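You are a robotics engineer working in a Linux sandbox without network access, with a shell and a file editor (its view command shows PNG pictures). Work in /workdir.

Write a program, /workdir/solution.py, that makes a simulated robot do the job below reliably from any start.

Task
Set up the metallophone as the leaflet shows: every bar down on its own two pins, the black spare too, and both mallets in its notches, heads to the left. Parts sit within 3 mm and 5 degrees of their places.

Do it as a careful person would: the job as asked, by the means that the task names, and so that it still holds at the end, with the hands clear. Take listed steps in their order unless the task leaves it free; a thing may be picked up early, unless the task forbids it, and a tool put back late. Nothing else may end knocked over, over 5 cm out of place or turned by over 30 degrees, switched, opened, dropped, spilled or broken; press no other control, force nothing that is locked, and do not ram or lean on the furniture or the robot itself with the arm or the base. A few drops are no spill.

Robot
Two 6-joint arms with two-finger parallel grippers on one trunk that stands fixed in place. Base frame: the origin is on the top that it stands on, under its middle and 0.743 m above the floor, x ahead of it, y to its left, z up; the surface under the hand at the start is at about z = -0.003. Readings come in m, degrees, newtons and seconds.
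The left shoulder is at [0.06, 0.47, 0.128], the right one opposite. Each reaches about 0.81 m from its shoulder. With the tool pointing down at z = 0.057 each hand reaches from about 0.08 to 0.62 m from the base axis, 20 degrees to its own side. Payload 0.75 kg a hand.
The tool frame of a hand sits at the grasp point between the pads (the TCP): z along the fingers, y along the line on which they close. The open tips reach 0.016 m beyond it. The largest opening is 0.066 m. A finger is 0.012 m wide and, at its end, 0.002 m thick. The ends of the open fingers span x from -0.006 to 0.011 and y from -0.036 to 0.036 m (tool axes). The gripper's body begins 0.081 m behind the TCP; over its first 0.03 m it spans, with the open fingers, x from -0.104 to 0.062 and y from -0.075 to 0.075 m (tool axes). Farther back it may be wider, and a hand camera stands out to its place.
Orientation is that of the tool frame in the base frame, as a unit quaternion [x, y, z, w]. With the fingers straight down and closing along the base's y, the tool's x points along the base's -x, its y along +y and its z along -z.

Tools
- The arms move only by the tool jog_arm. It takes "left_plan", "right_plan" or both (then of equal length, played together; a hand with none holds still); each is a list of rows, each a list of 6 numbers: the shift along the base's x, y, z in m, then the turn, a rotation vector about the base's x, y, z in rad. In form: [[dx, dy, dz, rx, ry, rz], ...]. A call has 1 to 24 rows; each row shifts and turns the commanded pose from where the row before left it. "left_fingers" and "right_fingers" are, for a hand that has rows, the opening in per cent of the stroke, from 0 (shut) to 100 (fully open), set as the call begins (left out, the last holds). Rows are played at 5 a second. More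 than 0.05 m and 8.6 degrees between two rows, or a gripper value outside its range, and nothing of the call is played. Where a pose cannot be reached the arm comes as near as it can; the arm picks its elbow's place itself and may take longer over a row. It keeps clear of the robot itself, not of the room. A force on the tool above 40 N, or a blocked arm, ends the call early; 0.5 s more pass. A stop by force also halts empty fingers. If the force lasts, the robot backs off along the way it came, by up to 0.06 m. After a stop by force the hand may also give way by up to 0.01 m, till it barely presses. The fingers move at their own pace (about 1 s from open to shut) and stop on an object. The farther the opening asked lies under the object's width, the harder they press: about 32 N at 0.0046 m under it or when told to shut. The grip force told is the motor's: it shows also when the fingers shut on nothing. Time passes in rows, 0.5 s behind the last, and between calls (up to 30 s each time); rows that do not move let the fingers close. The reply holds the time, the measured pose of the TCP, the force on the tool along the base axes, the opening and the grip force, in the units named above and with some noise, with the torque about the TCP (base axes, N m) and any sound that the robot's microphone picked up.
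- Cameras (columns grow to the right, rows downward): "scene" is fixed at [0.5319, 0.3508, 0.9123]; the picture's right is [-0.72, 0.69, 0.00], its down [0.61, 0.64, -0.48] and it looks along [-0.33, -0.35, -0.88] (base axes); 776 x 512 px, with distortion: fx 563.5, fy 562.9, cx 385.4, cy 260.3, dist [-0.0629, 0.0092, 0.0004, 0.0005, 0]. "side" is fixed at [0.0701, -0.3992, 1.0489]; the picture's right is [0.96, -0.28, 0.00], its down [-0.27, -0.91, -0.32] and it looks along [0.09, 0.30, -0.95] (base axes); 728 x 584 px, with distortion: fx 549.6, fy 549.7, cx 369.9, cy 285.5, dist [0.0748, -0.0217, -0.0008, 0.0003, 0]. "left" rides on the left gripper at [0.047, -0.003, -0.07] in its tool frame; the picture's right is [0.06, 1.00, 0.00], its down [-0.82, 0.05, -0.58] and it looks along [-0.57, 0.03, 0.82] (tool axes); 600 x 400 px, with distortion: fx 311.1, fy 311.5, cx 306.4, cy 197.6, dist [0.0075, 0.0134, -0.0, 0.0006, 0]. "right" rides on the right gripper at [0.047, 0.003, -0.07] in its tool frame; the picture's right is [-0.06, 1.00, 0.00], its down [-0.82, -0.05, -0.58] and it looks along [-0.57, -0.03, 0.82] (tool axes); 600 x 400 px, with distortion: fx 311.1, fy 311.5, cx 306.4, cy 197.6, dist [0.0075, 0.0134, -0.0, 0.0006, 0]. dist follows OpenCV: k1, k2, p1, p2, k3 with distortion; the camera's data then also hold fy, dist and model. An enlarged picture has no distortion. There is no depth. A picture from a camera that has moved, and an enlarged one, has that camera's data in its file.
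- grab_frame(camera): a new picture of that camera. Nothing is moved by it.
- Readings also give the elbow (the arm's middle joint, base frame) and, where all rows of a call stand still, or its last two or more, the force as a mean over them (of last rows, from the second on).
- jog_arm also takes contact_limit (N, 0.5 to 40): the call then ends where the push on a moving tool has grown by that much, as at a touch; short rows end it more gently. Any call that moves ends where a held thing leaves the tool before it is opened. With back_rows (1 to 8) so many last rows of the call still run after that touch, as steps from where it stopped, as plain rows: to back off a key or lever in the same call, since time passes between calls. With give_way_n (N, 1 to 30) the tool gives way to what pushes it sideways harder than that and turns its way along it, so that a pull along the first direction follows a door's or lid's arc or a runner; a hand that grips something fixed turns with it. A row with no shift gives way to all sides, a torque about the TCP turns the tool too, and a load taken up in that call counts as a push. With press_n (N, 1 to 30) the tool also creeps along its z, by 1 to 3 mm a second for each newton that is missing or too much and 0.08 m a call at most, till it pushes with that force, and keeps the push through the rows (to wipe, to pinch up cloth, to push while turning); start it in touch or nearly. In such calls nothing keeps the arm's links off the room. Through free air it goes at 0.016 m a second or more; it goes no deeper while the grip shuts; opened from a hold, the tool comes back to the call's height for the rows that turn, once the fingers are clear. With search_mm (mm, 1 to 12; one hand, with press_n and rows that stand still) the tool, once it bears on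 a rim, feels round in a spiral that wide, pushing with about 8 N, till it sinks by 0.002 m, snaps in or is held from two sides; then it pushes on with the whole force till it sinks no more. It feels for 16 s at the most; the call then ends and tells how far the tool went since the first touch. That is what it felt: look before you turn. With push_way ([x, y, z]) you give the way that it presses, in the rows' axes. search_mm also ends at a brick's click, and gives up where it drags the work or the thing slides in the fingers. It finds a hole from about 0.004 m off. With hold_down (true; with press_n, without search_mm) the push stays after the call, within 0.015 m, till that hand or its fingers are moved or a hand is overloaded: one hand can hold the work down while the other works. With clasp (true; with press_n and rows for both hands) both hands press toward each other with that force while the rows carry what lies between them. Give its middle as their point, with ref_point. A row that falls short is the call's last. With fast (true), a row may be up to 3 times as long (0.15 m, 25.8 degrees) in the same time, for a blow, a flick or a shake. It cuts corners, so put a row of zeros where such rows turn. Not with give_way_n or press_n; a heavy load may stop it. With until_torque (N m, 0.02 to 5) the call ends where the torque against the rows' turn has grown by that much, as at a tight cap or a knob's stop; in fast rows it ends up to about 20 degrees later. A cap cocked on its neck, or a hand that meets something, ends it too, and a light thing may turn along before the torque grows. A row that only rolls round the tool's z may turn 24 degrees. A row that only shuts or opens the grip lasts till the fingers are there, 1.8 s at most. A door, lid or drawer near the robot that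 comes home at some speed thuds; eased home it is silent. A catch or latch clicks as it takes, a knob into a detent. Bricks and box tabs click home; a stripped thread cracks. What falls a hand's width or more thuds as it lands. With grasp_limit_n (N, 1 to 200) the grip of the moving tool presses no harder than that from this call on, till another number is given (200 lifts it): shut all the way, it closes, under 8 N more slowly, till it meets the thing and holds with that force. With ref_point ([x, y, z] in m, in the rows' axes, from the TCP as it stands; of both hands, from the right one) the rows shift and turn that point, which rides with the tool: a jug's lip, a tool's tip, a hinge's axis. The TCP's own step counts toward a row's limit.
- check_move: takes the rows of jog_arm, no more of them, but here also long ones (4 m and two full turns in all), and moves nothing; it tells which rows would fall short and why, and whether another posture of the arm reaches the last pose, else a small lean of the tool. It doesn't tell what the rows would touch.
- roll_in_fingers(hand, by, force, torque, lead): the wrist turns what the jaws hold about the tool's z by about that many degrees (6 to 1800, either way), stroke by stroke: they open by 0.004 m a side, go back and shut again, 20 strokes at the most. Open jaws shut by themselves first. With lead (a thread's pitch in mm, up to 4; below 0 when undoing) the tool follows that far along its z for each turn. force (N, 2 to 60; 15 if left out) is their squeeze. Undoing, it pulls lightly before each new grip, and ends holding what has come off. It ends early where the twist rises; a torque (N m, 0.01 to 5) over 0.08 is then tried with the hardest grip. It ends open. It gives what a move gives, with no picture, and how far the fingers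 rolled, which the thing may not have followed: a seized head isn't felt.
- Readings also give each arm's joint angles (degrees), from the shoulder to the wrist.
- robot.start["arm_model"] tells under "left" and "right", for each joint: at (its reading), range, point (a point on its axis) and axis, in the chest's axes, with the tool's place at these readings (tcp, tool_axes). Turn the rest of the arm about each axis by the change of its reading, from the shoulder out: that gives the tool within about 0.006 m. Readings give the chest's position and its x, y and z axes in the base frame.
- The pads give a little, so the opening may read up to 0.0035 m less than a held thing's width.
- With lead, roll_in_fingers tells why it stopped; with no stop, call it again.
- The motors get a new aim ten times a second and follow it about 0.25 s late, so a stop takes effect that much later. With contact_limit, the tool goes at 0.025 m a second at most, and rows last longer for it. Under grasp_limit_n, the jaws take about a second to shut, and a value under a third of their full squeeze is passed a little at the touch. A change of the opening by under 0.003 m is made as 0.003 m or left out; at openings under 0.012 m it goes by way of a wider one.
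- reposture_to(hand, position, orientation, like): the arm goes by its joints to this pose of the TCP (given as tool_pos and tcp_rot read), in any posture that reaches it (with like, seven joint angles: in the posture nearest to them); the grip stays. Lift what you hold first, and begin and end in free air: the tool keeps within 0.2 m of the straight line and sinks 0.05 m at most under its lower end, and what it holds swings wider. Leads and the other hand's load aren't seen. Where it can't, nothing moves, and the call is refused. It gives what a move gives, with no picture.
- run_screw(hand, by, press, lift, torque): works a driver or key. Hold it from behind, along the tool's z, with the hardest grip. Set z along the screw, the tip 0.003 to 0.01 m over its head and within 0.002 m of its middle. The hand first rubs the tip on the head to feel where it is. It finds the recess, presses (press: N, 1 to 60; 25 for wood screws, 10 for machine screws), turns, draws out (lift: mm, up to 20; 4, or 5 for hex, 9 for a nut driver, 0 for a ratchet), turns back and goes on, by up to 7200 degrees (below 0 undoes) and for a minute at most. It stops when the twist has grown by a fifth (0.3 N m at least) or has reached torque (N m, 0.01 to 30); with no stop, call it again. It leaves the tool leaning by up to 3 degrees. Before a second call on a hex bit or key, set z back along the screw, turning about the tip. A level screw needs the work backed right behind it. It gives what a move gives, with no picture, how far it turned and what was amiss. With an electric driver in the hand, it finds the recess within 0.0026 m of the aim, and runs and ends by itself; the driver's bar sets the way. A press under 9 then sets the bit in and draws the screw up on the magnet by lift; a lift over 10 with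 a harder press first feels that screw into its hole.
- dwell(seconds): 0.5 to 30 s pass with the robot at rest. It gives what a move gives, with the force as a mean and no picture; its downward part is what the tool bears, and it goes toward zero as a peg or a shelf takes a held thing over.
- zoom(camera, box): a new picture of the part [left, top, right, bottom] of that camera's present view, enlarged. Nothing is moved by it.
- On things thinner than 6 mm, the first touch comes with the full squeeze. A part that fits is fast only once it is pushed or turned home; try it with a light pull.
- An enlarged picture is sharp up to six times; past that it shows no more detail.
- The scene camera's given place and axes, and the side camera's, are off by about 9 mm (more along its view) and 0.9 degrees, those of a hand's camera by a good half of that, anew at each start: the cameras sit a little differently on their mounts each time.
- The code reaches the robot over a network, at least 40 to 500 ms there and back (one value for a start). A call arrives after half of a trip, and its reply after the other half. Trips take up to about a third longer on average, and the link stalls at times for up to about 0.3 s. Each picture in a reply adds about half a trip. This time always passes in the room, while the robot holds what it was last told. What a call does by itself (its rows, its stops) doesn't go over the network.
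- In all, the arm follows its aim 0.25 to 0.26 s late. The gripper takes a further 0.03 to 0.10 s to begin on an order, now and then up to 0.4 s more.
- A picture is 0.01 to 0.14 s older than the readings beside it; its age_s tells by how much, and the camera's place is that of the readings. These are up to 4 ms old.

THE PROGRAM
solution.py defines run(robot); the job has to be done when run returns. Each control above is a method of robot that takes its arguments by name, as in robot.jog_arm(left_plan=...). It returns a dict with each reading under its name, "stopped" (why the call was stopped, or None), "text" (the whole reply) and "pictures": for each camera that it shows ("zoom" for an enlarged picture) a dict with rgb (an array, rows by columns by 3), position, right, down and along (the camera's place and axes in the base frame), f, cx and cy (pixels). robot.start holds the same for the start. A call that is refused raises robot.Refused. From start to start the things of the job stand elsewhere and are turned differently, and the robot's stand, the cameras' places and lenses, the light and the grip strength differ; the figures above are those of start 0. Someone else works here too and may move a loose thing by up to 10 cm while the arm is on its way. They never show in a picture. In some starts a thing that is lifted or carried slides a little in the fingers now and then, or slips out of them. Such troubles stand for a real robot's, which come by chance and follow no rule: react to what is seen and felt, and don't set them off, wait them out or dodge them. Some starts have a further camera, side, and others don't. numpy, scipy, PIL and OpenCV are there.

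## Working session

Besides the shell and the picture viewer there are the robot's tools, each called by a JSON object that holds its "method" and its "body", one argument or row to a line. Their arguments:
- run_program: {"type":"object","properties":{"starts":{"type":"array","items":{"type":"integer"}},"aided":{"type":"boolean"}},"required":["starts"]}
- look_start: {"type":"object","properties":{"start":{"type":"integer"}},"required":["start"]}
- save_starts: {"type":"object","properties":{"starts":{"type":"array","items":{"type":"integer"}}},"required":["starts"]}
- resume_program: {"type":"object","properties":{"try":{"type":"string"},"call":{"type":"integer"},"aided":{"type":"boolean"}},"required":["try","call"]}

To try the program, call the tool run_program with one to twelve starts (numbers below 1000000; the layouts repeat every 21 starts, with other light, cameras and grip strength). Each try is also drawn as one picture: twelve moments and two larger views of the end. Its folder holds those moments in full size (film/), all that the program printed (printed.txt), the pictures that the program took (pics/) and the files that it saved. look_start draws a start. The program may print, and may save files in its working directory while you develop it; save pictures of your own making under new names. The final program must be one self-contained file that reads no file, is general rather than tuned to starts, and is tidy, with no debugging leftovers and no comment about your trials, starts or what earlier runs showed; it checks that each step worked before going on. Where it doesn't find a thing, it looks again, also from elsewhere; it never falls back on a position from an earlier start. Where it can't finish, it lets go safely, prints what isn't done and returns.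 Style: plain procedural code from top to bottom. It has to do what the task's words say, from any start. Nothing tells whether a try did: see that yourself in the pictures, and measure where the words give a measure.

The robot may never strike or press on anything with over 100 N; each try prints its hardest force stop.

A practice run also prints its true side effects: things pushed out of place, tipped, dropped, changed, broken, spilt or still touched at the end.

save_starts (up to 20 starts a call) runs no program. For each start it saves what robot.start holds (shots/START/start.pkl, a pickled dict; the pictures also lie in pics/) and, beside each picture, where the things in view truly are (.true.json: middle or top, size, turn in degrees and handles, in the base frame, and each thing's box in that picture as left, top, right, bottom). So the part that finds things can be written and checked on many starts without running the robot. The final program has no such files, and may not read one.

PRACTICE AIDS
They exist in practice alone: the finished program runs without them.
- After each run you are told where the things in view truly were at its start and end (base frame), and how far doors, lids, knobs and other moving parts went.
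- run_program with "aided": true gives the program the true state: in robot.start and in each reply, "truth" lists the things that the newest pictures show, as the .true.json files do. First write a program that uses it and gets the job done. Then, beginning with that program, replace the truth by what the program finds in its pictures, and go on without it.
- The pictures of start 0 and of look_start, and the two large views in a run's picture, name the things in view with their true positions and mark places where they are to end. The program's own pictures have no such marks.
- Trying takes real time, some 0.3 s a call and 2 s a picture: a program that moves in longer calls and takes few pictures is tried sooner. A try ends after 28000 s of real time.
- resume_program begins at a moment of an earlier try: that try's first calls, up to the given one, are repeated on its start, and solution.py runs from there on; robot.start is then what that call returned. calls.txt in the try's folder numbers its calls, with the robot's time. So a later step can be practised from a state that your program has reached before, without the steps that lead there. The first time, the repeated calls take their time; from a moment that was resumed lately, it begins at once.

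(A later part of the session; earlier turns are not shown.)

```bash
cd /workdir && cat src/f_sight.py src/g_plan.py
```

```text
# ---------------------------------------------------------------- keeping track of where the things are

SURE, HEIGHTS = 0.7, (0.018, 0.003, 0.034, 0.052)


def around(T, reach):
    return np.array([T[:2, 3] - reach, T[:2, 3] + reach])


def scenery(job, but=None):
    """The frame with the parts that sit on it, in the frame's axes."""
    seated = [part for part in job.parts if part.rest is not None and part is not but]
    return job.frame_shape + [s for part in seated for s in placed(part.shape, part.rest, 0.2)]


def over_frame(job, T, margin):
    return np.all(np.abs(moved(inv(job.frame), T[:3, 3])[:2]) < np.add((0.19, 0.118), margin))


def take_turn(job, arm):
    for other in job.arms:
        if other is not arm:
            park(other)


def aligned(job, view):
    """A picture from afar, its camera placed so that the frame is where it is believed to be."""
    if not job.frame_in_doubt:
        fit = fit_pose(view, inv(view.T) @ job.frame, scenery(job), doubt(10, 1.0, inv(job.frame) @ view.T))
        if fit.support > 0.5 and fit.count > 40:
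            view.T = job.frame @ inv(fit.T)
    return view


def all_views(job, near=None):
    """Pictures of the table, one by one: from the fixed cameras, then from the hands, nearest to a pose first.

    A post that the arm doesn't get to is not tried again.
    """
    for arm in job.arms:
        park(arm)
    for camera in job.cameras:
        yield view_of(job.robot.grab_frame(camera=camera)['pictures'][camera])
    posts = [(arm, post, stance(arm, *post)) for arm in job.arms for post in arm.posts]
    if near is not None:
        posts.sort(key=lambda entry: norm(entry[2][:2, 3] - near[:2, 3]))
    for arm, post, T in posts:
        take_turn(job, arm)
        arm.posts.remove(post)
        travel(arm, T)
        arm.posts.append(post)
        yield look(arm)


def locate_frame(job):
    for view in all_views(job, flat(MIDDLE, 0, 0)):
        fit = find_frame(view, TABLE, scenery(job))
        if fit is not None:
            T = view.T @ fit.T
            job.frame, job.frame_in_doubt = flat(*T[:2, 3], 0, yaw_of(T)), False
            for arm in job.arms:
                arm.adrift = True
            return
    raise Setback('the frame is not to be seen')


def sight_frame(job, arm, view, scale):
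    """Fits the frame in a hand's picture and corrects the arm's offsets by it; tells whether the frame was there."""
    covers = [] if arm.held is None else placed(arm.held.shape, inv(arm.mount) @ arm.grip)
    for part in job.parts:
        if part.rest is None and part is not arm.held and part.score >= SURE and over_frame(job, part.T, 0):
            covers += placed(part.shape, inv(view.T) @ part.T)
    fits = []
    for wide in (3.5, 6) if arm.adrift else (scale, 3):
        cov = doubt(3 * wide, 0.8 * wide, inv(job.frame) @ tool_pose(arm))
        fits.append(fit_pose(view, inv(view.T) @ job.frame, scenery(job), cov, covers))
        if fits[0].support > 0.72:
            break
    fit = fits[-1] if fits[-1].support > max(fits[0].support + 0.1, 0.62) and fits[-1].count > 30 else fits[0]
    if fit.support < (0.62 if arm.adrift else 0.45) or fit.count < (30 if arm.adrift else 8) or fit.off > 6:
        return False
    view.T, arm.adrift = job.frame @ inv(fit.T), False
    arm.offset = solve_joints(arm, view.T @ inv(arm.mount), arm.joints + arm.offset) - arm.joints
    return True


def need_frame(job, arm, view, scale):
    if not sight_frame(job, arm, view, scale):
        job.frame_in_doubt = True
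        raise Setback('the frame is not where it was')


def sight_fingers(arm, view):
    """Finds how the camera sits on the hand by where it shows the empty fingers."""
    view.hidden[:] = 0
    cov = doubt(np.array([4, 3.5, 6]), 0.4, arm.told_mount)
    arm.finger_fits.append(fit_pose(view, inv(arm.told_mount), finger_outline(arm.width), cov))
    best = max(fit.support for fit in arm.finger_fits)
    errors = [twist_of(inv(fit.T @ arm.told_mount)) for fit in arm.finger_fits if fit.support >= 0.8 * best]
    arm.mount = arm.told_mount @ twist(np.median(errors, 0))
    view.T = tool_pose(arm) @ arm.mount
    hide_fingers(view, arm.mount, arm.width)


def calibrate(job, arm):
    """Finds how the arm's readings err by looking at the frame from high above, then from nearer."""
    take_turn(job, arm)
    x, y, _ = (job.frame[:3, 3] - arm.points[1]) * [1, -np.sign(arm.points[1, 1]), 1]
    seen = 0
    for swing, short, height in ((0, 0.12, 0.2), (-6, 0.09, 0.16), (0, 0.06, 0.13)):
        radius = min(np.hypot(x, y) - (0 if arm.held else short), 0.5)
        travel(arm, stance(arm, min(np.arctan2(y, x) / DEG + swing, 72), radius, height))
        view = look(arm)
        if arm.held is None and len(arm.finger_fits) < 3:
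            sight_fingers(arm, view)
        seen += sight_frame(job, arm, view, 1.2)
    if seen < 2:
        job.frame_in_doubt = True
        raise Setback('the %s hand does not see the frame where it should be' % arm.name)


def vacant(job, T):
    """Whether a pose is other than that of a part that sits in its seat."""
    seats = [job.frame @ part.rest for part in job.parts if part.rest is not None]
    return not any(abs(seat[:3, 1] @ T[:3, 1]) > 0.99 and np.all(np.abs(moved(inv(seat), T[:3, 3])[:2]) < (0.012, 0.04))
                   for seat in seats)


def spot(job, view, area, part, height):
    """Runs the finder for all parts of one kind; a list of (part, pose, score) for those that are still loose."""
    if part.is_bar:
        found = find_bars(view, area, [other for other in job.parts if other.is_bar], height + part.thick / 2)
        return [(bar, T @ flat(0, 0, 0, np.pi * (letter_way(view, T, bar) < 0)), score) for bar, T, score in found
                if bar.rest is None and vacant(job, T)]
    mallets = sorted((other for other in job.parts if not other.is_bar), key=lambda other: other is not part)
    found = [(T, score) for _, T, score in find_mallets(view, area, mallets, height) if vacant(job, T)]
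    found.sort(key=lambda entry: -entry[1] if part.T is None else norm(entry[0][:2, 3] - part.T[:2, 3]))
    return [(mallet, T, score) for mallet, (T, score) in zip(mallets, found) if mallet.rest is None]


def note_places(job, view, part):
    """Keeps the best place seen so far for each part; heights other than the racks' are tried for this part alone."""
    for height in HEIGHTS:
        for thing, T, score in spot(job, view, TABLE, part, height):
            score -= 0 if height == HEIGHTS[0] else 0.05 if thing is part else 1
            if score > thing.score and all(norm(T[:2, 3] - place) > 0.015 for place in thing.ruled_out):
                thing.T, thing.score = T, score
        if part.score >= SURE:
            return


def search(job, part):
    """Looks for a part from one place after another till it is fairly sure where that lies."""
    near, part.score = part.T, 0.0
    for view in all_views(job, near):
        note_places(job, aligned(job, view), part)
        if part.score >= SURE:
            return
    if part.score < 0.5 or part.T[0, 3] > job.frame[0, 3] + 0.25:
        part.score, part.ruled_out = 0.0, []
        raise Setback('the %s is not to be seen' % part.name)
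    part.score = SURE


def fit_part(job, view, part, T, shift, tilt, depth=0):
    """Fits a part expected at T; that may be off by shift and tilt in its own axes, and by depth along the line of sight."""
    others = placed(scenery(job, part), inv(view.T) @ job.frame) if over_frame(job, T, 0.1) else []
    middle = part.keys.mean(0) * 0.6
    cov = doubt(np.array(shift), np.array(tilt) * [1, 1 if part.is_bar else 0.01, 1], pose(middle))
    sight = unit(moved(inv(T), view.T[:3, 3]) - middle) * depth * MM
    cov[:3, :3] += np.outer(sight, sight)
    fit = fit_pose(view, inv(view.T) @ T, part.shape, cov, others, 'wood' if part.is_bar else 'shade')
    fit.T = view.T @ fit.T
    fit.found = fit.support > 0.66 and fit.count > 12 and fit.off < 6
    if fit.found:
        backing = [fit.good[fit.edges.owner == k] for k in range(len(part.shape))]
        fit.found = all(good.mean() > 0.35 for good in backing if len(good) > 9)
    return fit


def level(T):
    """A part's pose rolled about its length till its cross axis is level."""
    across = unit(np.cross(T[:3, 1], UP))
    return pose(T[:3, 3], np.array([across, T[:3, 1], np.cross(across, T[:3, 1])]).T)


def worth(job, view, part, fit):
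    """How well a fit stands for a loose part. A bar's face has to show its colour, sheen or not, and no stray marks."""
    if not fit.found or not vacant(job, fit.T):
        return 0.0
    if not part.is_bar:
        return merit_of(fit)
    along = np.arange(4 * MM - part.length / 2, part.length / 2 - 4 * MM, MM)
    face = np.stack(np.broadcast_arrays(np.array([-7.2, -1.5, 1.5, 7.2]) * MM, along[:, None], part.belly), -1)
    pixels = project(view, moved(inv(view.T) @ fit.T, face))
    seen = in_sight(view, pixels).all(1)
    left, one, two, right = np.moveaxis(sample(view.pale, pixels)[seen], 1, 0)
    if seen.sum() < 20 or np.percentile(colour_misfit(np.r_[left, right], part.colour, white_of(view)), 30) > 0.8:
        return 0.0
    marks = np.maximum(norm(one - (left + right) / 2), norm(two - (left + right) / 2)) - norm(left - right) > 0.25
    reach = np.abs(along[seen])
    bare = (reach > 0.011) & (np.abs(reach - part.keys[1, 1]) > (0.022 if over_frame(job, fit.T, 0) else 0.006))
    return merit_of(fit) - 0.25 * (np.sum(marks & bare) > 2)


def guesses(job, view, part):
    """Fits of a part, the likeliest first, each with the other things that the finder saw beside it."""
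    if misfit(part, part.T, job.frame @ part.seat)[0] < 8 * MM:
        fit = fit_part(job, view, part, job.frame @ part.seat, (1, 1.5, 0.8), (0.8, 1, 1))
        fit.support += 0.06
        yield fit, []
    for k, height in enumerate((*(part.T[2, 3] + np.array([0, 9, -9]) * MM), *HEIGHTS[1:])):
        found = spot(job, view, around(part.T, 0.19), part, height)
        for thing, T, _ in found:
            if thing is part:
                yield fit_part(job, view, part, T, (2, 3, 2), (7, 3, 1.5), 8), found
        if k == 1:
            yield fit_part(job, view, part, part.T, (7, 8, 8), (10, 5, 6)), found


def sight_part(job, view, part):
    """Finds a part near where it is believed to be in a hand's picture, and its neighbours too."""
    best, most, seen = None, 0.64, []
    for fit, found in guesses(job, view, part):
        merit = worth(job, view, part, fit)
        if merit > most:
            best, most, seen = fit, merit, found
        if most > 0.87:
            break
    if best is None:
        return False
    part.T, part.score = level(best.T), 1.0
    for thing, T, score in seen:
        if thing is not part and score > 0.5 and gap_between(T, part, part.T) < 0.07:
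            fit = fit_part(job, view, thing, T, (2, 3, 2), (10, 3, 1.5), 8)
            elsewhere = thing.score >= SURE and gap_between(fit.T, thing, thing.T) > 0.03
            if worth(job, view, thing, fit) > (0.9 if elsewhere else 0.75) and gap_between(fit.T, part, part.T) > 0.012:
                thing.T, thing.score = level(fit.T), max(thing.score, score)
    return True


def sight_again(job, arm, part):
    """Brings the pose of a part under the open hand up to date; tells whether it showed."""
    view = look(arm)
    for wide in (1, 2.5):
        fit = fit_part(job, view, part, part.T, (2 * wide, 2 * wide, 2), (2 * wide, 2, wide), 3 * wide)
        if fit.found:
            part.T = level(fit.T)
            return True
    return False


def read_letter(view, part):
    if part.is_bar and letter_way(view, part.T, part) < -0.3:
        part.T = part.T @ flat(0, 0, 0, np.pi)


def sight_load(job, arm, view, scale):
    """Measures how the held part sits in the fingers; it may have slid or tipped."""
    tool, fits = view.T @ inv(arm.mount), []
    for wide in (scale, 3, 8):
        shift, tilt = (0.7, 2.5 * wide, min(1.2 * wide, 4)), (3 * wide, 0.3, 0.7)
        fits.append(fit_part(job, view, arm.held, tool @ arm.grip, shift, tilt))
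        if fits[-1].found and fits[-1].support > 0.86:
            break
    fit = max(fits, key=lambda fit: fit.found + fit.support + 0.05 * (fit is fits[0]))
    if not fit.found:
        raise Setback('the %s is not seen in the fingers' % arm.held.name)
    arm.grip = inv(tool) @ fit.T


def misfit(part, T, goal):
    """How far a part's keys are from their places at a goal: the larger sideways miss, and their two heights."""
    miss = moved(T, part.keys) - moved(goal, part.keys)
    return norm(miss[:, :2]).max(), miss[:, 2]


# ---------------------------------------------------------------- choosing the arm, the grip and the way

DEPTH, SLIM = 2 * MM, 5 * MM


def grips_for(part):
    """Tool poses in a part's axes, with the way that the camera faces along it and where along it the tips are."""
    places, rolls = np.arange(60, 171, 22) * MM, (0, -12, 12, -24, 24)
    if part.is_bar:
        places, rolls = np.r_[-66:-18:12, -18:18:6, 18:67:12] * MM, (0, -7, 7, -14, 14)
        places = places[np.abs(places) < part.length / 2 - 6 * MM]
    grips = []
    for way, pitch, roll in product((1, -1), (0, -10, 10, -20, 20, -30, 30), rolls):
        R = turn((0, roll * DEG, 0)) @ turn((pitch * DEG, 0, 0)) @ turn(UP * -way * np.pi / 2) @ DOWN
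        deep = part.thick / 2 + DEPTH + part.is_bar * part.width / 2 * np.sin(abs(roll) * DEG)
        grips += [(pose((0, place, 0), R) @ pose(UP * deep - TIP), way, place, roll) for place in places]
    return [np.array(column) for column in zip(*grips)]


def riding(tools, points):
    """Where points of the hand are at each of many tool poses."""
    return points @ tools[:, :3, :3].transpose(0, 2, 1) + tools[:, None, :3, 3]


def room_for_fingers(tools, opening, width, shape):
    """For each tool pose, how near the fingers come to a shape as they go down and shut."""
    inside = [(x, y, 0) for x in (-5, 5) for y in np.linspace(width / 2, opening / 2, 3) / MM]
    outside = [(x * (5 + 0.27 * up) - 0.1 * up, opening / 2 / MM + 1.7 + 0.37 * up, -up) for x in (-1, 0, 1)
               for up in (0, 7, 15, 25, 40)]
    points = np.array([(x, side * y, z) for x, y, z in inside + outside for side in (-1, 1)]) * MM + TIP
    points = riding(tools, points)
    middle = points.reshape(-1, 3).mean(0)
    near = [s for s in shape if distance_to([s], middle) < norm(points - middle).max() + 0.01]
    return distance_to(near, points).min(1)


def room_for_hand(job, tools):
    """For each tool pose, how near the gripper's body comes to the frame, the racks and the robot's own post."""
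    bulk = placed([block(0, 20, 185, 95, 0, FELT + PIN_HEIGHT, 'wood', 0)], job.frame)
    bulk += [block(0, 0, 900, 900, 0, 28, 'wood', 0), block(0, 0, 45, 45, 0, 100, 'black', 0), block(-20, 0, 35, 20, 0, 400, 'black', 0)]
    body = np.array(list(product((-104, -50, 0, 62), (-75, 0, 75), (-81,)))) * MM
    return distance_to(bulk, riding(tools, body)).min(1)


def obstacles(job, part):
    """The solids that the fingers have to keep clear of, but for the flat tops that parts lie on."""
    loose = [other for other in job.parts if other is not part and other.rest is None and other.score >= 0.5]
    return placed(scenery(job, part)[1:], job.frame) + [s for other in loose for s in placed(other.shape, other.T)]


def room_at_shoulders(job, tools, opening):
    """For each tool pose, how far the fingers are from the zones around the arms' feet that they may not enter."""
    corners = np.array(list(product((-0.007, 0.007), (-opening / 2 - 0.008, opening / 2 + 0.008), (-0.025,))))
    return np.min([norm((riding(tools, corners) - arm.points[1])[..., :2]) for arm in job.arms], (0, 2)) - 0.131


def lack(room, wanted, scale):
    return ((wanted * MM - room).clip(0) / (scale * MM)) ** 2


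def stance_costs(job, part, T, grips, openings, use):
    """For a part at T: what each grip costs with each arm (inf if that can't do it), and the best opening for it."""
    tools = T @ grips
    high = tools + pose(UP * max(TRAVEL - T[2, 3], 0.04)) - np.eye(4)
    low = np.array([stretch(arm, tools) for arm in job.arms])
    reach = np.maximum(low, [stretch(arm, high) - 6 * MM for arm in job.arms])
    lean = np.arccos(np.clip(-tools[:, 2, 2], -1, 1))
    costs = lack(REACH - reach, 37, 35) + lack(low, 195, 10) + (lean / (22 * DEG)) ** 2
    costs += [lack(ELBOW_ROOM - elbow_out(arm, high), 0, 12) for arm in job.arms]
    costs[(reach > REACH - 3 * MM) | (low < FOLDED) | ~use] = np.inf
    open_to, live = np.full(len(grips), openings[0]), np.isfinite(costs).any(0)
    if live.any():
        shape, tools, cramp = obstacles(job, part), tools[live], []
        for opening in openings:
            room = np.minimum(room_for_fingers(tools, opening, part.width, shape), (opening - part.width) / 2)
            cramp.append(lack(room, 5, 3) + lack(room, 8, 30) + lack(room_at_shoulders(job, tools, opening), 20, 10))
        open_to[live] = np.array(openings)[np.argmin(cramp, 0)]
        costs[:, live] += np.min(cramp, 0) + lack(room_for_hand(job, tools), 15, 7)
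    return costs, open_to


def posture_cost(job, arm, T, opening):
    """What a tool pose costs as the robot itself reckons it, by its readings; inf if the joints can't take it."""
    joints = joints_for(arm, T, 9 * DEG)
    return np.inf if joints is None else lack(room_at_shoulders(job, tool_at(arm, joints)[0][None], opening), 13, 3.5)[0]


def best_move(job, part, start, goals, onward=None):
    """The cheapest way to carry a part with one grip to one of its seats, or of other goals with their onward costs."""
    (grips, ways, places, rolls), seating = part.grips, onward is None
    if part.is_bar:
        hole = part.keys[1, 1] - ways * places + TIP[0]
        liking = np.minimum(((hole - 0.02) / 0.016) ** 2, 9 if seating else 2) + (np.abs(places) - 0.018).clip(0) / 0.008
        liking += places.clip(-0.018, 0.018) * start[2, 1] / (1.5 * MM) + (rolls / 7) ** 2
    else:
        liking = ((places - 0.07) / 0.07) ** 2 + 2 * (ways < 0)
    liking = liking + sum(2 * (np.abs(places - place) < 7 * MM) for place in part.missed)
    use = (rolls == 0) | (not (seating and part.is_bar))
    slack = np.array([5] if len(part.missed) % 2 else [20, 13, 8, 5]) * MM
    taking, openings = stance_costs(job, part, start, grips, part.width + slack, use)
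    use = np.isfinite(taking).any(0)
    if not seating:
        use &= (taking + liking).min(0) < (taking + liking).min() + 8
    costs = np.array([taking + liking + stance_costs(job, part, goal, grips, [part.width + SLIM], use)[0] for goal in goals])
    costs += 0 if seating else np.reshape(onward, (-1, 1, 1))
    for k, arm in enumerate(job.arms):
        facing = (start @ grips)[:, :3, 0] @ tool_pose(arm)[:3, 0]
        costs[:, k] += 0.6 if arm.parked else 0.25 * (1 - facing)
    best, least = None, np.inf
    for g, a, k in zip(*np.unravel_index(np.argsort(costs, None)[:300], costs.shape)):
        if costs[g, a, k] >= least:
            break
        cost = costs[g, a, k] + sum(posture_cost(job, job.arms[a], T @ grips[k], openings[k]) for T in (start, goals[g]))
        if cost < least:
            best, least = SimpleNamespace(cost=cost, arm=job.arms[a], grip=grips[k], way=ways[k], place=places[k], tries=0,
                                          opening=openings[k], goal=inv(job.frame) @ goals[g], seating=seating), cost
    return best


def seats_of(job, part):
    rolls = (0,) if part.is_bar else (0, -12, 12, -24, 24, -36, 36)
    return [job.frame @ part.seat @ pose(rotation=turn((0, roll * DEG, 0))) for roll in rolls]


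def lay_bys(job, part):
    """Free places on the frame's board where a part can be laid down, the roomiest first."""
    x, y, yaw = (v.ravel() for v in np.meshgrid(np.arange(-150, 151, 10) * MM, np.arange(-100, -39, 6) * MM,
                                                np.arange(0, 180, 10) * DEG))
    half = norm(part.ends[1] - part.ends[0]) / 2
    local = [(a, b) for a in (-0.01, 0.01) for b in np.linspace(-half, half, 15)]
    across, along = np.array(local + [(a, b) for a in (-0.024, 0.024) for b in (-0.02, 0, 0.02)]).T
    cos, sin = np.cos(yaw)[:, None], np.sin(yaw)[:, None]
    points = np.stack(np.broadcast_arrays(x[:, None] + cos * across - sin * along, y[:, None] + sin * across + cos * along, 0.025), -1)
    low = [s for s in scenery(job, part)[1:] if s.colour != 'pin']
    room = np.minimum(distance_to(low, points).min(1), (y + 0.118 - 0.02 * np.abs(np.cos(yaw))) / 2).clip(None, 0.02)
    best = [k for k in apart(np.c_[x, y, 0.06 * yaw], room - 0.02 * np.abs(x), 0.035, 9) if room[k] > 5 * MM]
    height = BOARD * MM + part.belly
    return [job.frame @ flat(x[k], y[k], height, yaw[k] + flip) @ pose(-part.ends.mean(0)) for k in best for flip in (0, np.pi)]


def plan_move(job, part):
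    """Straight to the seat if one grip does that well, else by way of a place where it can be taken anew."""
    seats = seats_of(job, part)
    options = [best_move(job, part, part.T, seats)]
    if options[0] is None or options[0].cost > 9:
        relays = [(place, best_move(job, part, place, seats)) for place in lay_bys(job, part)]
        relays = [(place, move.cost + 3) for place, move in relays if move]
        options.append(relays and best_move(job, part, part.T, *zip(*relays)))
    options = [move for move in options if move]
    if not options:
        part.score = 0.0
        raise Setback('the %s is out of reach' % part.name)
    return min(options, key=lambda move: move.cost)
```

```bash
cd /workdir && cat src/h_job.py src/z_debug.py build.py sm.sh tr.sh
```

```text
# ---------------------------------------------------------------- taking and setting down

def above(arm, T):
    """A tool pose raised to where the hand can come and go."""
    return lifted(arm, T, max(TRAVEL, lowest_point(arm, T) + 0.05))


def hover_over(job, part, move):
    """Brings the open hand over a part so that its camera sees it, and takes a picture."""
    arm = move.arm
    take_turn(job, arm)
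    ahead = 0.012 if part.is_bar else 0.08 + move.way * (0.092 - move.place)
    for share in (1, 0.5, 0):
        T = above(arm, part.T @ pose((0, share * ahead * move.way, 0)) @ move.grip)
        if joints_for(arm, T) is not None:
            break
    travel(arm, T)
    view = look(arm)
    if over_frame(job, part.T, 0):
        need_frame(job, arm, view, 1)
    return view


def note_seat(job, part, T):
    """Counts a part as done if this pose has it down in its seat."""
    aside, heights = misfit(part, T, job.frame @ part.seat)
    if aside < (2.6 if part.is_bar else 2.2) * MM and np.abs(heights).max() < 3.5 * MM:
        rest = inv(job.frame) @ T
        part.rest = flat(*rest[:2, 3], part.seat[2, 3], yaw_of(rest))


def sight_seated(job, view, part):
    """Tells whether a seated part still shows in its seat, and notes how it lies within its play there."""
    fit = fit_part(job, view, part, job.frame @ part.rest, (1, 1, 0.2), (0.2, 0.2, 0.8))
    if fit.found:
        note_seat(job, part, fit.T)
    return fit.found and misfit(part, fit.T, job.frame @ part.seat)[0] < 2.6 * MM


def inspect(job, part, move):
    """Looks at a part from above and brings what is known of it up to date."""
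    view = hover_over(job, part, move)
    if not sight_part(job, view, part):
        part.ruled_out.append(part.T[:2, 3])
        part.score = 0.0
        raise Setback('the %s is not where it was seen' % part.name)
    read_letter(view, part)
    note_seat(job, part, part.T)
    for other in job.parts:
        if other is not part and other.rest is not None and gap_between(job.frame @ other.rest, part, part.T) < 0.06:
            sight_seated(job, view, other)


def holds(arm, part):
    return part.width - 5.2 * MM < arm.width < part.width + 2.5 * MM


def reach_for(job, part, move):
    """Brings the open fingers down on both sides of a part; tells whether they got there."""
    arm, clear = move.arm, UP * (part.thick + DEPTH + 0.012)
    start = above(arm, part.T @ move.grip)
    if norm(step_between(tool_pose(arm), start) * [1, 1, 0, 0.1, 0.1, 0.1]) > 0.035:
        travel(arm, start, 0)
    jog(arm, np.zeros((1, 6)), move.opening)
    for attempt in range(7):
        come_down(arm, shifted(part.T @ move.grip, clear))
        if not sight_again(job, arm, part):
            return False
        miss = twist_of(inv(shifted(part.T @ move.grip, clear)) @ tool_pose(arm))
        if abs(miss[1]) < (move.opening - part.width) * (0.3 + 0.03 * attempt) and norm(miss[:3]) < 9 * MM:
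            break
    else:
        return False
    held_back = 0.0
    for _ in range(3):
        go(arm, part.T @ move.grip, 0.005, settle=3)
        held_back += (tool_pose(arm) - part.T @ move.grip)[2, 3]
        sight_again(job, arm, part)
        too_high = (tool_pose(arm) - part.T @ move.grip)[2, 3]
        if -2.5 * MM < too_high < 2 * MM or held_back > 5.5 * MM:
            break
    return too_high < 5 * MM


def take(job, part, move):
    arm = move.arm
    part.missed.append(move.place)
    if not reach_for(job, part, move):
        raise Setback('the fingers did not get down beside the %s' % part.name)
    jog(arm, np.zeros((3, 6)), 0.0)
    if not holds(arm, part):
        jog(arm, np.zeros((2, 6)), max(move.opening, arm.width + SLIM))
        raise Setback('the fingers did not get hold of the %s' % part.name)
    part.missed.pop()
    grip = inv(tool_pose(arm)) @ part.T
    along = unit(grip[:3, 1] * [1, 0, 1])
    across = np.array([0, np.sign(grip[1, 0]), 0]) if part.is_bar else unit(grip[:3, 0] - along * (along @ grip[:3, 0]))
    middle = moved(grip, (0, move.place, 0)) * [1, 0, 1] - along * move.place
    arm.held, arm.grip = part, pose(middle, np.array([across, along, np.cross(across, along)]).T)
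    arm.move, move.source = move, arm.joints
    go(arm, shifted(tool_pose(arm), UP * 0.022), 0.006, settle=0)
    rise(arm)


def watch(job, arm, scale):
    """Where the held part is, seen together with the frame."""
    if not holds(arm, arm.held):
        raise Setback('the %s has left the fingers' % arm.held.name)
    view = look(arm)
    sight_load(job, arm, view, scale)
    need_frame(job, arm, view, scale)
    return tool_pose(arm) @ arm.grip


def let_go(arm, opening):
    arm.held.T, arm.held = level(tool_pose(arm) @ arm.grip), None
    jog(arm, np.zeros((3, 6)), opening)
    go(arm, shifted(tool_pose(arm), UP * 0.02), 0.005, settle=0)
    rise(arm)


def slip_in(job, arm, goal):
    """Lowers the held part from right above its seat; tells whether the seat has taken it, and lifts it off if not."""
    part = arm.held
    for _ in range(2):
        go(arm, shifted(goal, UP * (part.entry - 7 * MM)) @ inv(arm.grip), 0.003)
        aside, heights = misfit(part, watch(job, arm, 0.6), goal)
        if aside < 2.5 * MM and heights.max() < part.entry - 3.5 * MM:
            go(arm, shifted(tool_pose(arm), -UP * (heights.mean() + 0.5 * MM)), 0.003, settle=2)
            return True
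        if aside > 2 * MM:
            break
    go(arm, shifted(tool_pose(arm), UP * (part.entry + 8 * MM - heights.min())), 0.005)
    watch(job, arm, 1)
    return False


def seat_load(job, arm, goal):
    """Steers the held part till its keys are right above their seats, and sets it down there."""
    part = arm.held
    for attempt in range(10):
        come_down(arm, shifted(goal, UP * (part.entry + 4.5 * MM)) @ inv(arm.grip), 0.85 if attempt else 1.0)
        aside, heights = misfit(part, watch(job, arm, 0.4 if attempt else 0.7), goal)
        lined_up = aside < (1.3 + 0.07 * attempt) * MM and np.ptp(heights) < (3 if part.is_bar else 6) * MM
        if lined_up and heights.mean() < part.entry + 0.009 and slip_in(job, arm, goal):
            return let_go(arm, part.width + SLIM)
    raise Setback('the %s does not go into its seat' % part.name)


def lay_down(job, arm, T):
    """Lowers the hand over a place on the frame's board till it or its load touches, and lets go."""
    for height, pace in ((0.03, 0.012), (0, 0.005), (0, 0.003), (0, 0.003)):
        go(arm, shifted(T, UP * (BOARD * MM + height - lowest_point(arm, T))), pace, settle=3)
        if height:
            watch(job, arm, 0.7)
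        elif lowest_point(arm, tool_pose(arm)) < (BOARD + 1.5) * MM:
            break
    let_go(arm, arm.held.width + 0.012)


def put_back(job, arm):
    """Returns the held part to where it was taken from."""
    take_turn(job, arm)
    T = tool_at(arm, arm.move.source + arm.offset)[0]
    arm.held.missed.append(arm.move.place)
    arm.held.score = 0.0
    travel(arm, above(arm, T))
    come_down(arm, shifted(T, UP * 0.012))
    go(arm, T, 0.004)
    let_go(arm, arm.move.opening)


def note_losses(job):
    """A part that has left the fingers is first looked for under the hand."""
    for arm in job.arms:
        if arm.held is not None and arm.width < arm.held.width - 5.2 * MM:
            T = tool_pose(arm) @ arm.grip
            arm.held.T = flat(*T[:2, 3], 0.03 if over_frame(job, T, 0) else 0.012, yaw_of(T))
            arm.held.ruled_out, arm.held = [], None


# ---------------------------------------------------------------- the job

def fetch(job, part):
    """Finds a part, looks at it closely and takes it, unless it sits in its seat."""
    if part.score < SURE:
        search(job, part)
    move = plan_move(job, part)
    for _ in range(3):
        arm, expected = move.arm, part.T
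        inspect(job, part, move)
        if part.rest is not None:
            return
        move = plan_move(job, part)
        if move.arm is arm and norm(part.T[:2, 3] - expected[:2, 3]) < 0.05:
            return take(job, part, move)


def deliver(job, arm):
    """Takes the held part to its seat or to a place on the way."""
    part, move = arm.held, arm.move
    goal = job.frame @ move.goal
    take_turn(job, arm)
    travel(arm, above(arm, goal @ move.grip))
    watch(job, arm, 1)
    if move.seating:
        seat_load(job, arm, goal)
        inspect(job, part, move)
    else:
        lay_down(job, arm, goal @ move.grip)


def advance(job, part):
    """One go at a part, from whatever state the last one has left."""
    for arm in job.arms:
        if arm.held is not None and (arm.held is not part or arm.move.tries >= 2):
            put_back(job, arm)
    if job.frame_in_doubt:
        locate_frame(job)
    for arm in job.arms:
        if arm.adrift:
            calibrate(job, arm)
    if all(arm.held is None for arm in job.arms):
        fetch(job, part)
    for arm in job.arms:
        if arm.held is part:
            arm.move.tries += 1
            deliver(job, arm)


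def attempt(job, step, *details):
    """Runs a step and tells whether it went through."""
    try:
        step(job, *details)
        return True
    except (Setback, job.robot.Refused) as trouble:
        print('Setback:', trouble)
        note_losses(job)
        return False


def set_up(job, part):
    for _ in range(9):
        if part.rest is None:
            attempt(job, advance, part)


def review(job):
    """Looks over the whole instrument; a part that doesn't show in its seat is to be looked at closely again."""
    locate_frame(job)
    doubted = [part for part in job.parts if part.rest is not None]
    for camera in job.cameras:
        wide = view_of(job.robot.start['pictures'][camera])
        corners = project(wide, moved(inv(wide.T) @ job.frame, list(product((-0.22, 0.22), (-0.15, 0.15), (0, 0.06)))))
        box = np.clip([corners.min(0), corners.max(0)], 0, wide.size - 1).astype(int).ravel().tolist()
        view = aligned(job, view_of(job.robot.zoom(camera=camera, box=box)['pictures']['zoom']))
        doubted = [part for part in doubted if not sight_seated(job, view, part)]
        if not doubted:
            break
    for part in doubted:
        part.T, part.rest = job.frame @ part.rest, None


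def stand_clear(job):
    for arm in job.arms:
        if arm.held is not None:
            put_back(job, arm)
    for arm in job.arms:
        park(arm)


def run(robot):
    cameras = [camera for camera in ('side', 'scene') if camera in robot.start['pictures']]
    job = SimpleNamespace(robot=robot, arms=[make_arm(robot, 'left'), make_arm(robot, 'right')], cameras=cameras,
                          parts=leaflet_steps(), frame=None, frame_shape=frame_shape(), frame_in_doubt=True)
    for part in job.parts:
        part.grips = grips_for(part)
    for camera in cameras:
        note_places(job, view_of(robot.start['pictures'][camera]), job.parts[0])
    for part in job.parts:
        set_up(job, part)
    attempt(job, stand_clear)
    attempt(job, review)
    for part in job.parts:
        set_up(job, part)
    for _ in range(3):
        if attempt(job, stand_clear):
            break
    missing = [part.name for part in job.parts if part.rest is None]
    print('Not done: ' + ', '.join(missing) if missing else 'The metallophone is set up.')


# ---- development hooks
import pickle, sys, traceback, time as _time
np.set_printoptions(suppress=True, linewidth=200, precision=1)
DBG = SimpleNamespace(trace=None, fits=[], moves=[], pics=0, calls=0, t=0.0, job=None, depth=0, truth=[], t0=_time.time())
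def tr(*a):
    print('%4d %6.1f' % (DBG.calls, DBG.t), ' ' * DBG.depth, *a, file=DBG.trace, flush=True)
class Spy:
    def __init__(self, robot): self.r = robot; self.start = robot.start; self.Refused = robot.Refused
    def __getattr__(self, name):
        def call(**kw):
            out = getattr(self.r, name)(**kw); DBG.calls += 1; DBG.t = out.get('time', DBG.t)
            for p in out.get('pictures', {}).values(): DBG.pics += 1; p['n'] = DBG.calls
            if name == 'jog_arm':
                DBG.moves.append((DBG.calls, kw, {k: v for k, v in out.items() if k not in ('pictures', 'text', 'truth')}))
                if out['stopped'] or 'out of reach' in out['text']: tr('!!', out['stopped'], [v for k, v in out.items() if 'reach' in k])
                extra = [k for k in out if 'sound' in k or 'heard' in k]
                if extra: tr('SOUND', [(k, out[k]) for k in extra])
            if 'truth' in out: DBG.truth.append((DBG.calls, out['truth']))
            return out
        return call
_view_of = view_of
def view_of(p):
    v = _view_of(p); v.n = p.get('n', 0); return v
_fit_pose = fit_pose
def fit_pose(view, T0, shape, cov, others=(), ground='table'):
    f = _fit_pose(view, T0, shape, cov, others, ground)
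    what = 'fingers' if shape[0].kind == 'line' else 'frame' if len(shape) > 9 else shape[0].colour
    slim = lambda S: [(s.kind, s.c.astype(np.float32), s.A.astype(np.float32), s.colour, s.trust, s.taper) for s in S]
    DBG.fits.append(dict(n=view.n, what=what, T0=T0, T=f.T.copy(), cov=cov, shape=slim(shape), others=slim(others), ground=ground, VT=view.T.copy(),
                         hidden=cv2.imencode('.png', view.hidden)[1], support=f.support, count=f.count, off=f.off, caller=sys._getframe(2).f_code.co_name))
    d = twist_of(inv(T0) @ f.T)
    back = ' '.join('%.1f' % f.good[f.edges.owner == k].mean() for k in range(len(shape)) if (f.edges.owner == k).any()) if len(shape) < 4 and f.count else ''
    tr('fit#%d %s sup %.2f n %d off %.1f' % (len(DBG.fits) - 1, what, f.support, f.count, f.off), d[:3] / MM, d[3:] / DEG, back)
    return f
def _wrap(name, after=None, before=None):
    inner = globals()[name]
    def outer(*a, **k):
        if before is not False: tr(name, *([before(*a, **k)] if before else []))
        DBG.depth += before is not False
        try: out = inner(*a, **k)
        finally: DBG.depth -= before is not False
        if after: after(out, *a, **k)
        return out
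    globals()[name] = outer
def _res(tag):
    def after(out, arm, T, *a, **k):
        d = step_between(T, tool_pose(arm)); tr(tag, arm.name[0], T[:3, 3] / MM, 'left', d[:3] / MM, d[3:] / DEG, 'w %.1f' % (arm.width / MM))
    return after
_wrap('go', _res('go'), False); _wrap('come_down', _res('down'), False); _wrap('travel', _res('travel'), False)
_wrap('misfit', lambda o, *a: tr('misfit %.2f' % (o[0] / MM), o[1] / MM), False)
_wrap('plan_move', lambda m, job, part: tr('plan', m.arm.name, 'cost %.1f way %d place %.0f open %.0f lean %.0f' % (m.cost, m.way, m.place / MM, m.opening / MM, np.degrees(np.arccos(min(1, -m.grip[2, 2])))), 'seat' if m.seating else 'RELAY'), False)
_wrap('spot', lambda o, job, view, area, part, h: tr('spot h %.0f' % (h / MM), ' '.join('%s:%.2f' % (t.name[0] + '-' + t.name.split()[1], s) for t, T, s in o)), False)
_wrap('calibrate', lambda o, job, arm: tr('mount', twist_of(arm.mount @ inv(arm.told_mount))[:3] / MM, 'offset', arm.offset / DEG))
_wrap('inspect', lambda o, job, part, m: tr('at', part.T[:3, 3] / MM, 'yaw %.1f tilt %.1f' % (yaw_of(part.T) / DEG, np.degrees(np.arcsin(part.T[2, 1]))), 'SEATED' if part.rest is not None else ''))
_wrap('worth', lambda o, *a: tr('worth %.2f' % o), False)
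_wrap('slip_in', lambda o, *a: tr('slip_in', o), False)
_wrap('sight_again', lambda o, job, arm, part: tr('tip', moved(inv(part.T) @ tool_pose(arm), TIP) / MM, o), False)
_wrap('sight_load', lambda o, job, arm, *a: tr('grip', moved(inv(arm.grip), TIP) / MM, 'w %.1f' % (arm.width / MM)), False)
for _n in ('take', 'deliver', 'seat_load', 'lay_down', 'let_go', 'put_back', 'locate_frame', 'search', 'review'): _wrap(_n)
DBG.states = {}
RESUME = None
def _keep(job, part=None):
    DBG.job = job
    if all(a.held is None for a in job.arms):
        DBG.states[DBG.calls] = pickle.dumps(dict(job={k: getattr(job, k) for k in ('frame', 'frame_in_doubt')},
            parts=[{k: getattr(p, k) for k in ('T', 'score', 'rest', 'ruled_out', 'missed')} for p in job.parts],
            arms=[{k: getattr(a, k) for k in ('offset', 'side', 'mount', 'told_mount', 'joints', 'width', 'parked', 'adrift')} for a in job.arms]))
    return '======== ' + part.name if part else ''
_wrap('advance', None, _keep); _wrap('stand_clear', None, _keep)
_Setback_init = Setback.__init__
LIMIT = 6
def _count(self, *a):
    tr('SETBACK', *a); _Setback_init(self, *a); DBG.setbacks = getattr(DBG, 'setbacks', 0) + 1
    if DBG.setbacks > LIMIT: raise KeyboardInterrupt
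Setback.__init__ = _count
ONLY = None
_set_up = set_up
def set_up(job, part):
    if RESUME and not DBG.job:
        DBG.job = job; state = pickle.loads(RESUME['state']); vars(job).update(state['job']); DBG.calls = DBG.first = RESUME['call']
        for things, facts in ((job.parts, state['parts']), (job.arms, state['arms'])):
            for thing, fact in zip(things, facts): vars(thing).update(fact)
        for arm in job.arms: arm.finger_fits = [0] * 3
    if ONLY is None or job.parts.index(part) in ONLY: _set_up(job, part)
_run = run
def run(robot):
    DBG.trace = open('trace.txt', 'w')
    spy = Spy(robot)
    if RESUME:
        spy.start = RESUME['start']
        for p in spy.start['pictures'].values(): p['rgb'] = np.zeros(p['rgb'], np.uint8)
    DBG.start = {**{k: v for k, v in spy.start.items() if k != 'truth'}, 'pictures': {c: {**p, 'rgb': np.shape(p['rgb'])} for c, p in spy.start['pictures'].items()}}
    try: _run(spy)
    except KeyboardInterrupt: print('cut short by the setback limit')
    except Exception: traceback.print_exc(file=sys.stdout); raise
    finally:
        print('setbacks', getattr(DBG, 'setbacks', 0), 'calls', DBG.calls, 'pics', DBG.pics, 'robot time %.0f real %.0f' % (DBG.t, _time.time() - DBG.t0))
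        job = DBG.job
        state = job and dict(frame=job.frame, mounts=[a.mount for a in job.arms], offsets=[a.offset for a in job.arms], rest=[p.rest for p in job.parts])
        pickle.dump(dict(fits=DBG.fits, moves=DBG.moves, state=state, truth=DBG.truth, states=DBG.states, start=DBG.start, first=getattr(DBG, 'first', 0), last=DBG.calls), open('log.pkl', 'wb'))
import glob,sys
s=''.join(open(f).read() for f in sorted(glob.glob('/workdir/src/[a-y]_*.py')))
if len(sys.argv)>1 and sys.argv[1]=='debug':
    d=open('/workdir/src/z_debug.py').read()
    if len(sys.argv)>2: d=d.replace('ONLY = None','ONLY = '+sys.argv[2])
    if len(sys.argv)>3: d=d.replace('LIMIT = 6','LIMIT = '+sys.argv[3])
    if len(sys.argv)>4:
        import pickle,base64,zlib
        run,call=sys.argv[4].split('@'); L=pickle.load(open(glob.glob(f'/workdir/runs/{run}*/log.pkl')[0],'rb'))
        blob=base64.b64encode(zlib.compress(pickle.dumps(dict(call=int(call),state=L['states'][int(call)],start=L['start']))))
        d=d.replace('RESUME = None','import base64, zlib; RESUME = pickle.loads(zlib.decompress(base64.b64decode(%r)))'%blob)
    import os
    if os.environ.get('EXTRA'): d+=open(os.environ['EXTRA']).read()
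    s+=d
compile(s,'solution.py','exec'); open('/workdir/solution.py','w').write(s); print(len(s.splitlines()),'lines')
#!/bin/bash
# one line per go; RUN or RUN:start
for d in /workdir/runs/${1%%:*}_start$( [[ $1 == *:* ]] && echo ${1##*:} || echo '*' ); do echo "== $(basename $d)"
grep -E "========|SETBACK|SEATED|  plan | review|locate_frame|search|put_back|slip_in|turn_over" $d/trace.txt | sed 's/  */ /g' | awk '{ if ($3=="advance") {printf "\n%s %s %s:", $1,$5,$6} else if ($3=="plan") {printf " %s%s%s", toupper(substr($4,1,1)), ($8==1?"+":"-"), ($NF=="RELAY"?">":"")} else if ($3=="SETBACK") {printf " [%s", $1; for(i=5;i<=NF&&i<=18;i++) printf " %s",$i; printf "]"} else if ($NF=="SEATED") printf " OK"; else if ($3=="slip_in") printf " in%s", substr($4,1,1); else printf " %s",$3 }' | if [ -z "$2" ]; then grep -v -E '^[0-9]+ [a-z]+ [a-z]+:( locate_frame)?( search)?( [LR][+-]>?){2,3}( inT OK)?$'; else cat; fi; done
#!/bin/bash
awk -v a=$2 -v b=$3 '$1>=a && $1<=b' /workdir/runs/${1%%:*}_start$( [[ $1 == *:* ]] && echo ${1##*:} || echo '*' )/trace.txt | grep -v -E "${HIDE:-grip \[}" | sed 's/  */ /g' | cut -c1-${4:-150}
```

```bash
cd /workdir && cat t47.py; echo ------; cat t48.py; echo -----; cat dev.py; echo ----; cat ed.py; echo ---; cat vw.py
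```

```text
from vw import *
for run in ('22','20','19'):
  L=load(run); done=set()
  for k,f in enumerate(L['fits']):
    if f['what']!='ball' or f['support']<0.7 or f['n'] in done: continue
    done.add(f['n']); v=view_for(L,f); txt=''
    T0=f['VT']@f['T']
    if f['caller']!='sight_load': T0=flat(*T0[:3,3],yaw_of(T0))
    else: T0=f['VT']@f['T0']
    for trust in (0.5,0.15,0.05):
        sh=mallet_shape(); sh[1].trust=trust
        q=fit_pose(v,inv(f['VT'])@T0,sh,f['cov'],fat(f['others']),f['ground']); T=f['VT']@q.T
        txt+=' | tilt %5.1f z %5.1f dy %4.1f sup %.2f'%(np.degrees(np.arcsin(T[2,1])),T[2,3]*1000,(inv(T0)@T)[1,3]*1000,q.support)
    print(run,k,f['caller'][-5:],txt)
------
from vw import *
for run,ks in (('23:21',None),('23:22',None),('22',None)):
  L=load(run); done=set()
  for k,f in enumerate(L['fits']):
    if f['what']!='ball' or f['support']<0.6 or f['cov'][2,2]>3e-6 or f['caller'] in('sight_load',): continue
    v=view_for(L,f); best=[]
    for h in (10.0,10.3,10.6,10.9,11.2):
      for s in (3.0,3.2,3.5):
        HEAD,STICK=h,s; sh=mallet_shape()
        q=refine_pose(v,f['T'],f['T0'],doubt(np.array([1.5,3,0.05]),np.array([0.02,0.01,1])),lambda X:edge_points(v,X,sh,fat(f['others']),f['ground'])) if 0 else None
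    sh=[solid('ball',(0,0,0),(10.6,)*3,'ball',2.0),solid('stick',(0,122,0),(3.25,111,3.25),'stick',0.3)]
    q=fit_pose(v,f['T0'],sh,doubt(np.array([1.5,3,0.05]),np.array([0.02,0.01,1])),fat(f['others']),f['ground'])
    e=edge_points(v,q.T,sh,fat(f['others']),f['ground']); gap,clear=find_edges(v,e,2.5); mm=gap*e.points[:,2]/v.f[0]*1000
    print(run,k,f['caller'][-6:],'ball %.2f stick %.2f'%(10.6+np.mean(mm[(e.owner==0)&(clear>0.5)]),3.25+np.mean(mm[(e.owner==1)&(clear>0.5)])),'sup %.2f'%q.support,(twist_of(inv(f['T0'])@q.T)[:3]*1000).round(1),'mm/px %.2f'%(e.points[0,2]/v.f[0]*1000))
-----
import glob,json,sys,time,pickle,os
from PIL import Image
for f in sorted(glob.glob('/workdir/src/[a-y]_*.py')): exec(compile(open(f).read(),f,'exec'),globals())
np.set_printoptions(suppress=True,linewidth=170,precision=3)
def loadpic(p):
    p=p[:-4] if p.endswith('.png') else p
    j=json.load(open(p+'.json')); j['rgb']=np.array(Image.open(p+'.png').convert('RGB')); return j
def draw(view,fits,scale=2,gain=1.3,label=None):
    im=cv2.resize(np.clip(view.rgb*float(gain),0,255).astype(np.uint8),None,fx=scale,fy=scale,interpolation=cv2.INTER_CUBIC)
    cs,_=cv2.findContours(cv2.resize(view.hidden,None,fx=scale,fy=scale,interpolation=cv2.INTER_NEAREST),cv2.RETR_LIST,cv2.CHAIN_APPROX_NONE)
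    cv2.drawContours(im,cs,-1,(90,90,255),1)
    for f in fits:
        if not hasattr(f,'edges'): continue
        for u,g,pl in zip(f.edges.pixels,f.good,f.edges.plain):
            c=((0,255,255) if pl else (0,255,0)) if g>0.4 else ((255,160,255) if pl else (255,0,0))
            cv2.circle(im,tuple(np.round(((u+0.5)*scale-0.5)*4).astype(int)),4,c,-1,cv2.LINE_AA,2)
    if label: cv2.putText(im,label,(4,14),0,0.5,(255,255,255),1,cv2.LINE_AA)
    return im
def sheet(ims,cols=2,out='/workdir/m0.png'):
    h=max(i.shape[0] for i in ims);w=max(i.shape[1] for i in ims)
    W=np.zeros((h*((len(ims)+cols-1)//cols),w*cols,3),np.uint8)
    for k,i in enumerate(ims): W[(k//cols)*h:(k//cols)*h+i.shape[0],(k%cols)*w:(k%cols)*w+i.shape[1]]=i
    Image.fromarray(W).save(out)
----
def sub(f,a,b,n=1):
    f='/workdir/src/'+[x for x in __import__('os').listdir('/workdir/src') if x.startswith(f+'_')][0]
    s=open(f).read(); assert s.count(a)>=1,(f,a); open(f,'w').write(s.replace(a,b) if n==0 else s.replace(a,b,n))
def redo(f,name,text):
    f='/workdir/src/'+[x for x in __import__('os').listdir('/workdir/src') if x.startswith(f+'_')][0]
    s=open(f).read(); a=s.index('\ndef '+name+'(')+1; b=s.find('\n\n\n',a); b=len(s)-1 if b<0 else b
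    open(f,'w').write(s[:a]+text.strip('\n')+s[b:] if text else s[:a-3]+s[b:])
---
from dev import *
def load(run):
    run=str(run); a,_,b=run.partition(':'); d=sorted(glob.glob(f'/workdir/runs/{int(a):03d}_'+('start'+b if b else '*')))[0]
    L=pickle.load(open(d+'/log.pkl','rb')); L['dir']=d
    L['pics']={}
    calls=open(d+'/calls.txt').read().splitlines(); L['calls']=calls
    files=sorted(f for f in glob.glob(d+'/pics/*.png') if not os.path.basename(f).startswith('000_'))
    files.sort(key=lambda f:int(os.path.basename(f).split('_')[0]))
    jogs={m[0] for m in L['moves']}; last=L.get('last') or max([f['n'] for f in L['fits']]+list(jogs))
    ns=[n for n in range(L.get('first',0)+1,last+1) if n not in jogs]
    if L.get('first'): files=files[max(len(files)-len(ns),0):]
    L['pics']=dict(zip(ns,files)); L['nfiles']=(len(ns),len(files))
    return L
def fat(S): return [SimpleNamespace(kind=k,c=c.astype(float),A=A.astype(float),colour=col,trust=t,taper=tp) for k,c,A,col,t,tp in S]
def view_for(L,f):
    v=view_of(loadpic(L['pics'][f['n']])); v.hidden=cv2.imdecode(f['hidden'],0); v.T=f['VT']; return v
def refit(L,k,**kw):
    f=L['fits'][k]; v=view_for(L,f)
    return v,fit_pose(v,kw.get('T0',f['T0']),fat(f['shape']),kw.get('cov',f['cov']),fat(f['others']),kw.get('ground',f['ground']))
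def logged(L,k,T=None):
    f=L['fits'][k]; v=view_for(L,f)
    T=f['T'] if T is None else T; sh,ot=fat(f['shape']),fat(f['others'])
    return v,refine_pose(v,T,T,np.eye(6)*1e-14,lambda X:edge_points(v,X,sh,ot,f['ground']))
if __name__=='__main__':
    L=load(sys.argv[1]); cols=int(sys.argv[2]); sc=float(sys.argv[3]); ims=[]
    for a in sys.argv[4:]:
        if a[0]=='p':
            v=view_of(loadpic(L['pics'][int(a[1:])])); ims.append(draw(v,[],sc,1.3,a)); continue
        R=[logged(L,int(k)) for k in a.split('+')]
        ims.append(draw(R[0][0],[r[1] for r in R],sc,1.3,' '.join('#%s %s %.2f'%(k,L['fits'][int(k)]['what'],L['fits'][int(k)]['support']) for k in a.split('+'))))
    if os.environ.get('CROP'):
        a,b,c,d=(int(int(v)*sc) for v in os.environ['CROP'].split(',')); ims=[i[b:d,a:c] for i in ims]
    sheet(ims,cols); print(L['nfiles'])
```

```bash
cd /workdir && ./sm.sh 023; ls runs/023_start21 | head -20; ls runs; df -h /workdir | tail -1; grep -i mallet -A8 shots/0/pics/*scene*.true.json | head -60
```

```text
== 023_start21

396 short teal: L+> L+> [414 left arm was stopped: stopped in row 11 (left hand): the held thing left]
468 first mallet: search R+ R+ inF inF inF inT OK
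524 second mallet: R+ R+ inT OK review locate_frame
553 short red: R- R- [575 fingers did not get down beside the short red bar]
604 first mallet: R+ R+ inT
629 first mallet: R+ R+ inT
654 first mallet: R+ R+ inT
681 first mallet: R+ OK
683 second mallet: R+ OK
== 023_start22

479 second mallet: R+ R+ inF inF [520 right arm is at the end of its reach]
520 second mallet: [523 right arm is at the end of its reach]
523 second mallet: put_back search R+ R+ inT OK review locate_frame
562 first mallet: R+ OK
calls.txt
film
film.png
log.pkl
pics
printed.txt
solution.py
trace.txt
003_start3
004_start9
005_start6
006_start18
007_start12
008_start12
009_start12
010_start12
011_start12
012_start12
013_start12
014_start12
015_start12
016_start0
016_start1
017_start1
018_start1
019_start0
020_start1
021_start16
022_start16
023_start21
023_start22
/dev/vda        252G  2.0G   80G   3% /
{"time_s": 0.0, "things": [{"name": "metallophone frame", "centre": [0.287, -0.088, 0.026], "size": [0.38, 0.236, 0.058], "yaw": -96.0, "tilt": 0, "foot_top_z": [-0.003, 0.055], "box": [208, 178, 430, 392]}, {"name": "long red bar", "centre": [0.141, 0.233, 0.015], "size": [0.02, 0.172, 0.005], "yaw": 7.0, "tilt": 0, "foot_top_z": [0.013, 0.018], "box": [456, 304, 547, 371]}, {"name": "long orange bar", "centre": [0.309, -0.453, 0.015], "size": [0.02, 0.165, 0.005], "yaw": 23.0, "tilt": 0, "foot_top_z": [0.013, 0.018], "box": [156, 150, 226, 183]}, {"name": "long yellow bar", "centre": [0.275, 0.249, 0.015], "size": [0.02, 0.159, 0.005], "yaw": 7.0, "tilt": 0, "foot_top_z": [0.013, 0.018], "box": [413, 363, 499, 433]}, {"name": "long green bar", "centre": [0.475, -0.383, 0.015], "size": [0.02, 0.152, 0.005], "yaw": 23.0, "tilt": 0, "foot_top_z": [0.013, 0.018], "box": [106, 216, 177, 252]}, {"name": "long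 teal bar", "centre": [0.051, 0.222, 0.015], "size": [0.02, 0.146, 0.005], "yaw": 7.0, "tilt": 0, "foot_top_z": [0.013, 0.018], "box": [491, 276, 567, 328]}, {"name": "long blue bar", "centre": [0.392, -0.418, 0.015], "size": [0.02, 0.139, 0.005], "yaw": 23.0, "tilt": 0, "foot_top_z": [0.013, 0.018], "box": [136, 184, 185, 212]}, {"name": "long purple bar", "centre": [0.319, 0.255, 0.015], "size": [0.02, 0.133, 0.005], "yaw": 7.0, "tilt": 0, "foot_top_z": [0.013, 0.018], "box": [402, 388, 476, 450]}, {"name": "short red bar", "centre": [0.433, -0.401, 0.015], "size": [0.02, 0.126, 0.005], "yaw": 23.0, "tilt": 0, "foot_top_z": [0.013, 0.018], "box": [125, 201, 184, 231]}, {"name": "short orange bar", "centre": [0.185, 0.238, 0.015], "size": [0.02, 0.12, 0.005], "yaw": 7.0, "tilt": 0, "foot_top_z": [0.013, 0.018], "box": [453, 331, 519, 382]}, {"name": "short yellow bar", "centre": [0.267, -0.47, 0.015], "size": [0.02, 0.113, 0.005], "yaw": 23.0, "tilt": 0, "foot_top_z": [0.013, 0.018], "box": [178, 139, 211, 158]}, {"name": "short green bar", "centre": [0.516, -0.366, 0.015], "size": [0.02, 0.107, 0.005], "yaw": 23.0, "tilt": 0, "foot_top_z": [0.013, 0.018], "box": [101, 238, 153, 267]}, {"name": "short teal bar", "centre": [0.096, 0.228, 0.015], "size": [0.02, 0.1, 0.005], "yaw": 7.0, "tilt": 0, "foot_top_z": [0.013, 0.018], "box": [487, 297, 542, 339]}, {"name": "short blue bar", "centre": [0.35, -0.436, 0.015], "size": [0.02, 0.094, 0.005], "yaw": 23.0, "tilt": 0, "foot_top_z": [0.013, 0.018], "box": [157, 171, 175, 183]}, {"name": "spare black bar", "centre": [0.23, 0.244, 0.015], "size": [0.02, 0.114, 0.005], "yaw": 7.0, "tilt": 0, "foot_top_z": [0.013, 0.018], "box": [439, 351, 503, 402]}, {"name": "ball mallet", "centre": [0.457, -0.088, 0.018], "size": [0.244, 0.022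, 0.022], "yaw": -89.0, "tilt": 9, "foot_top_z": [0.005, 0.03], "box": [197, 285, 288, 381]}]}
```

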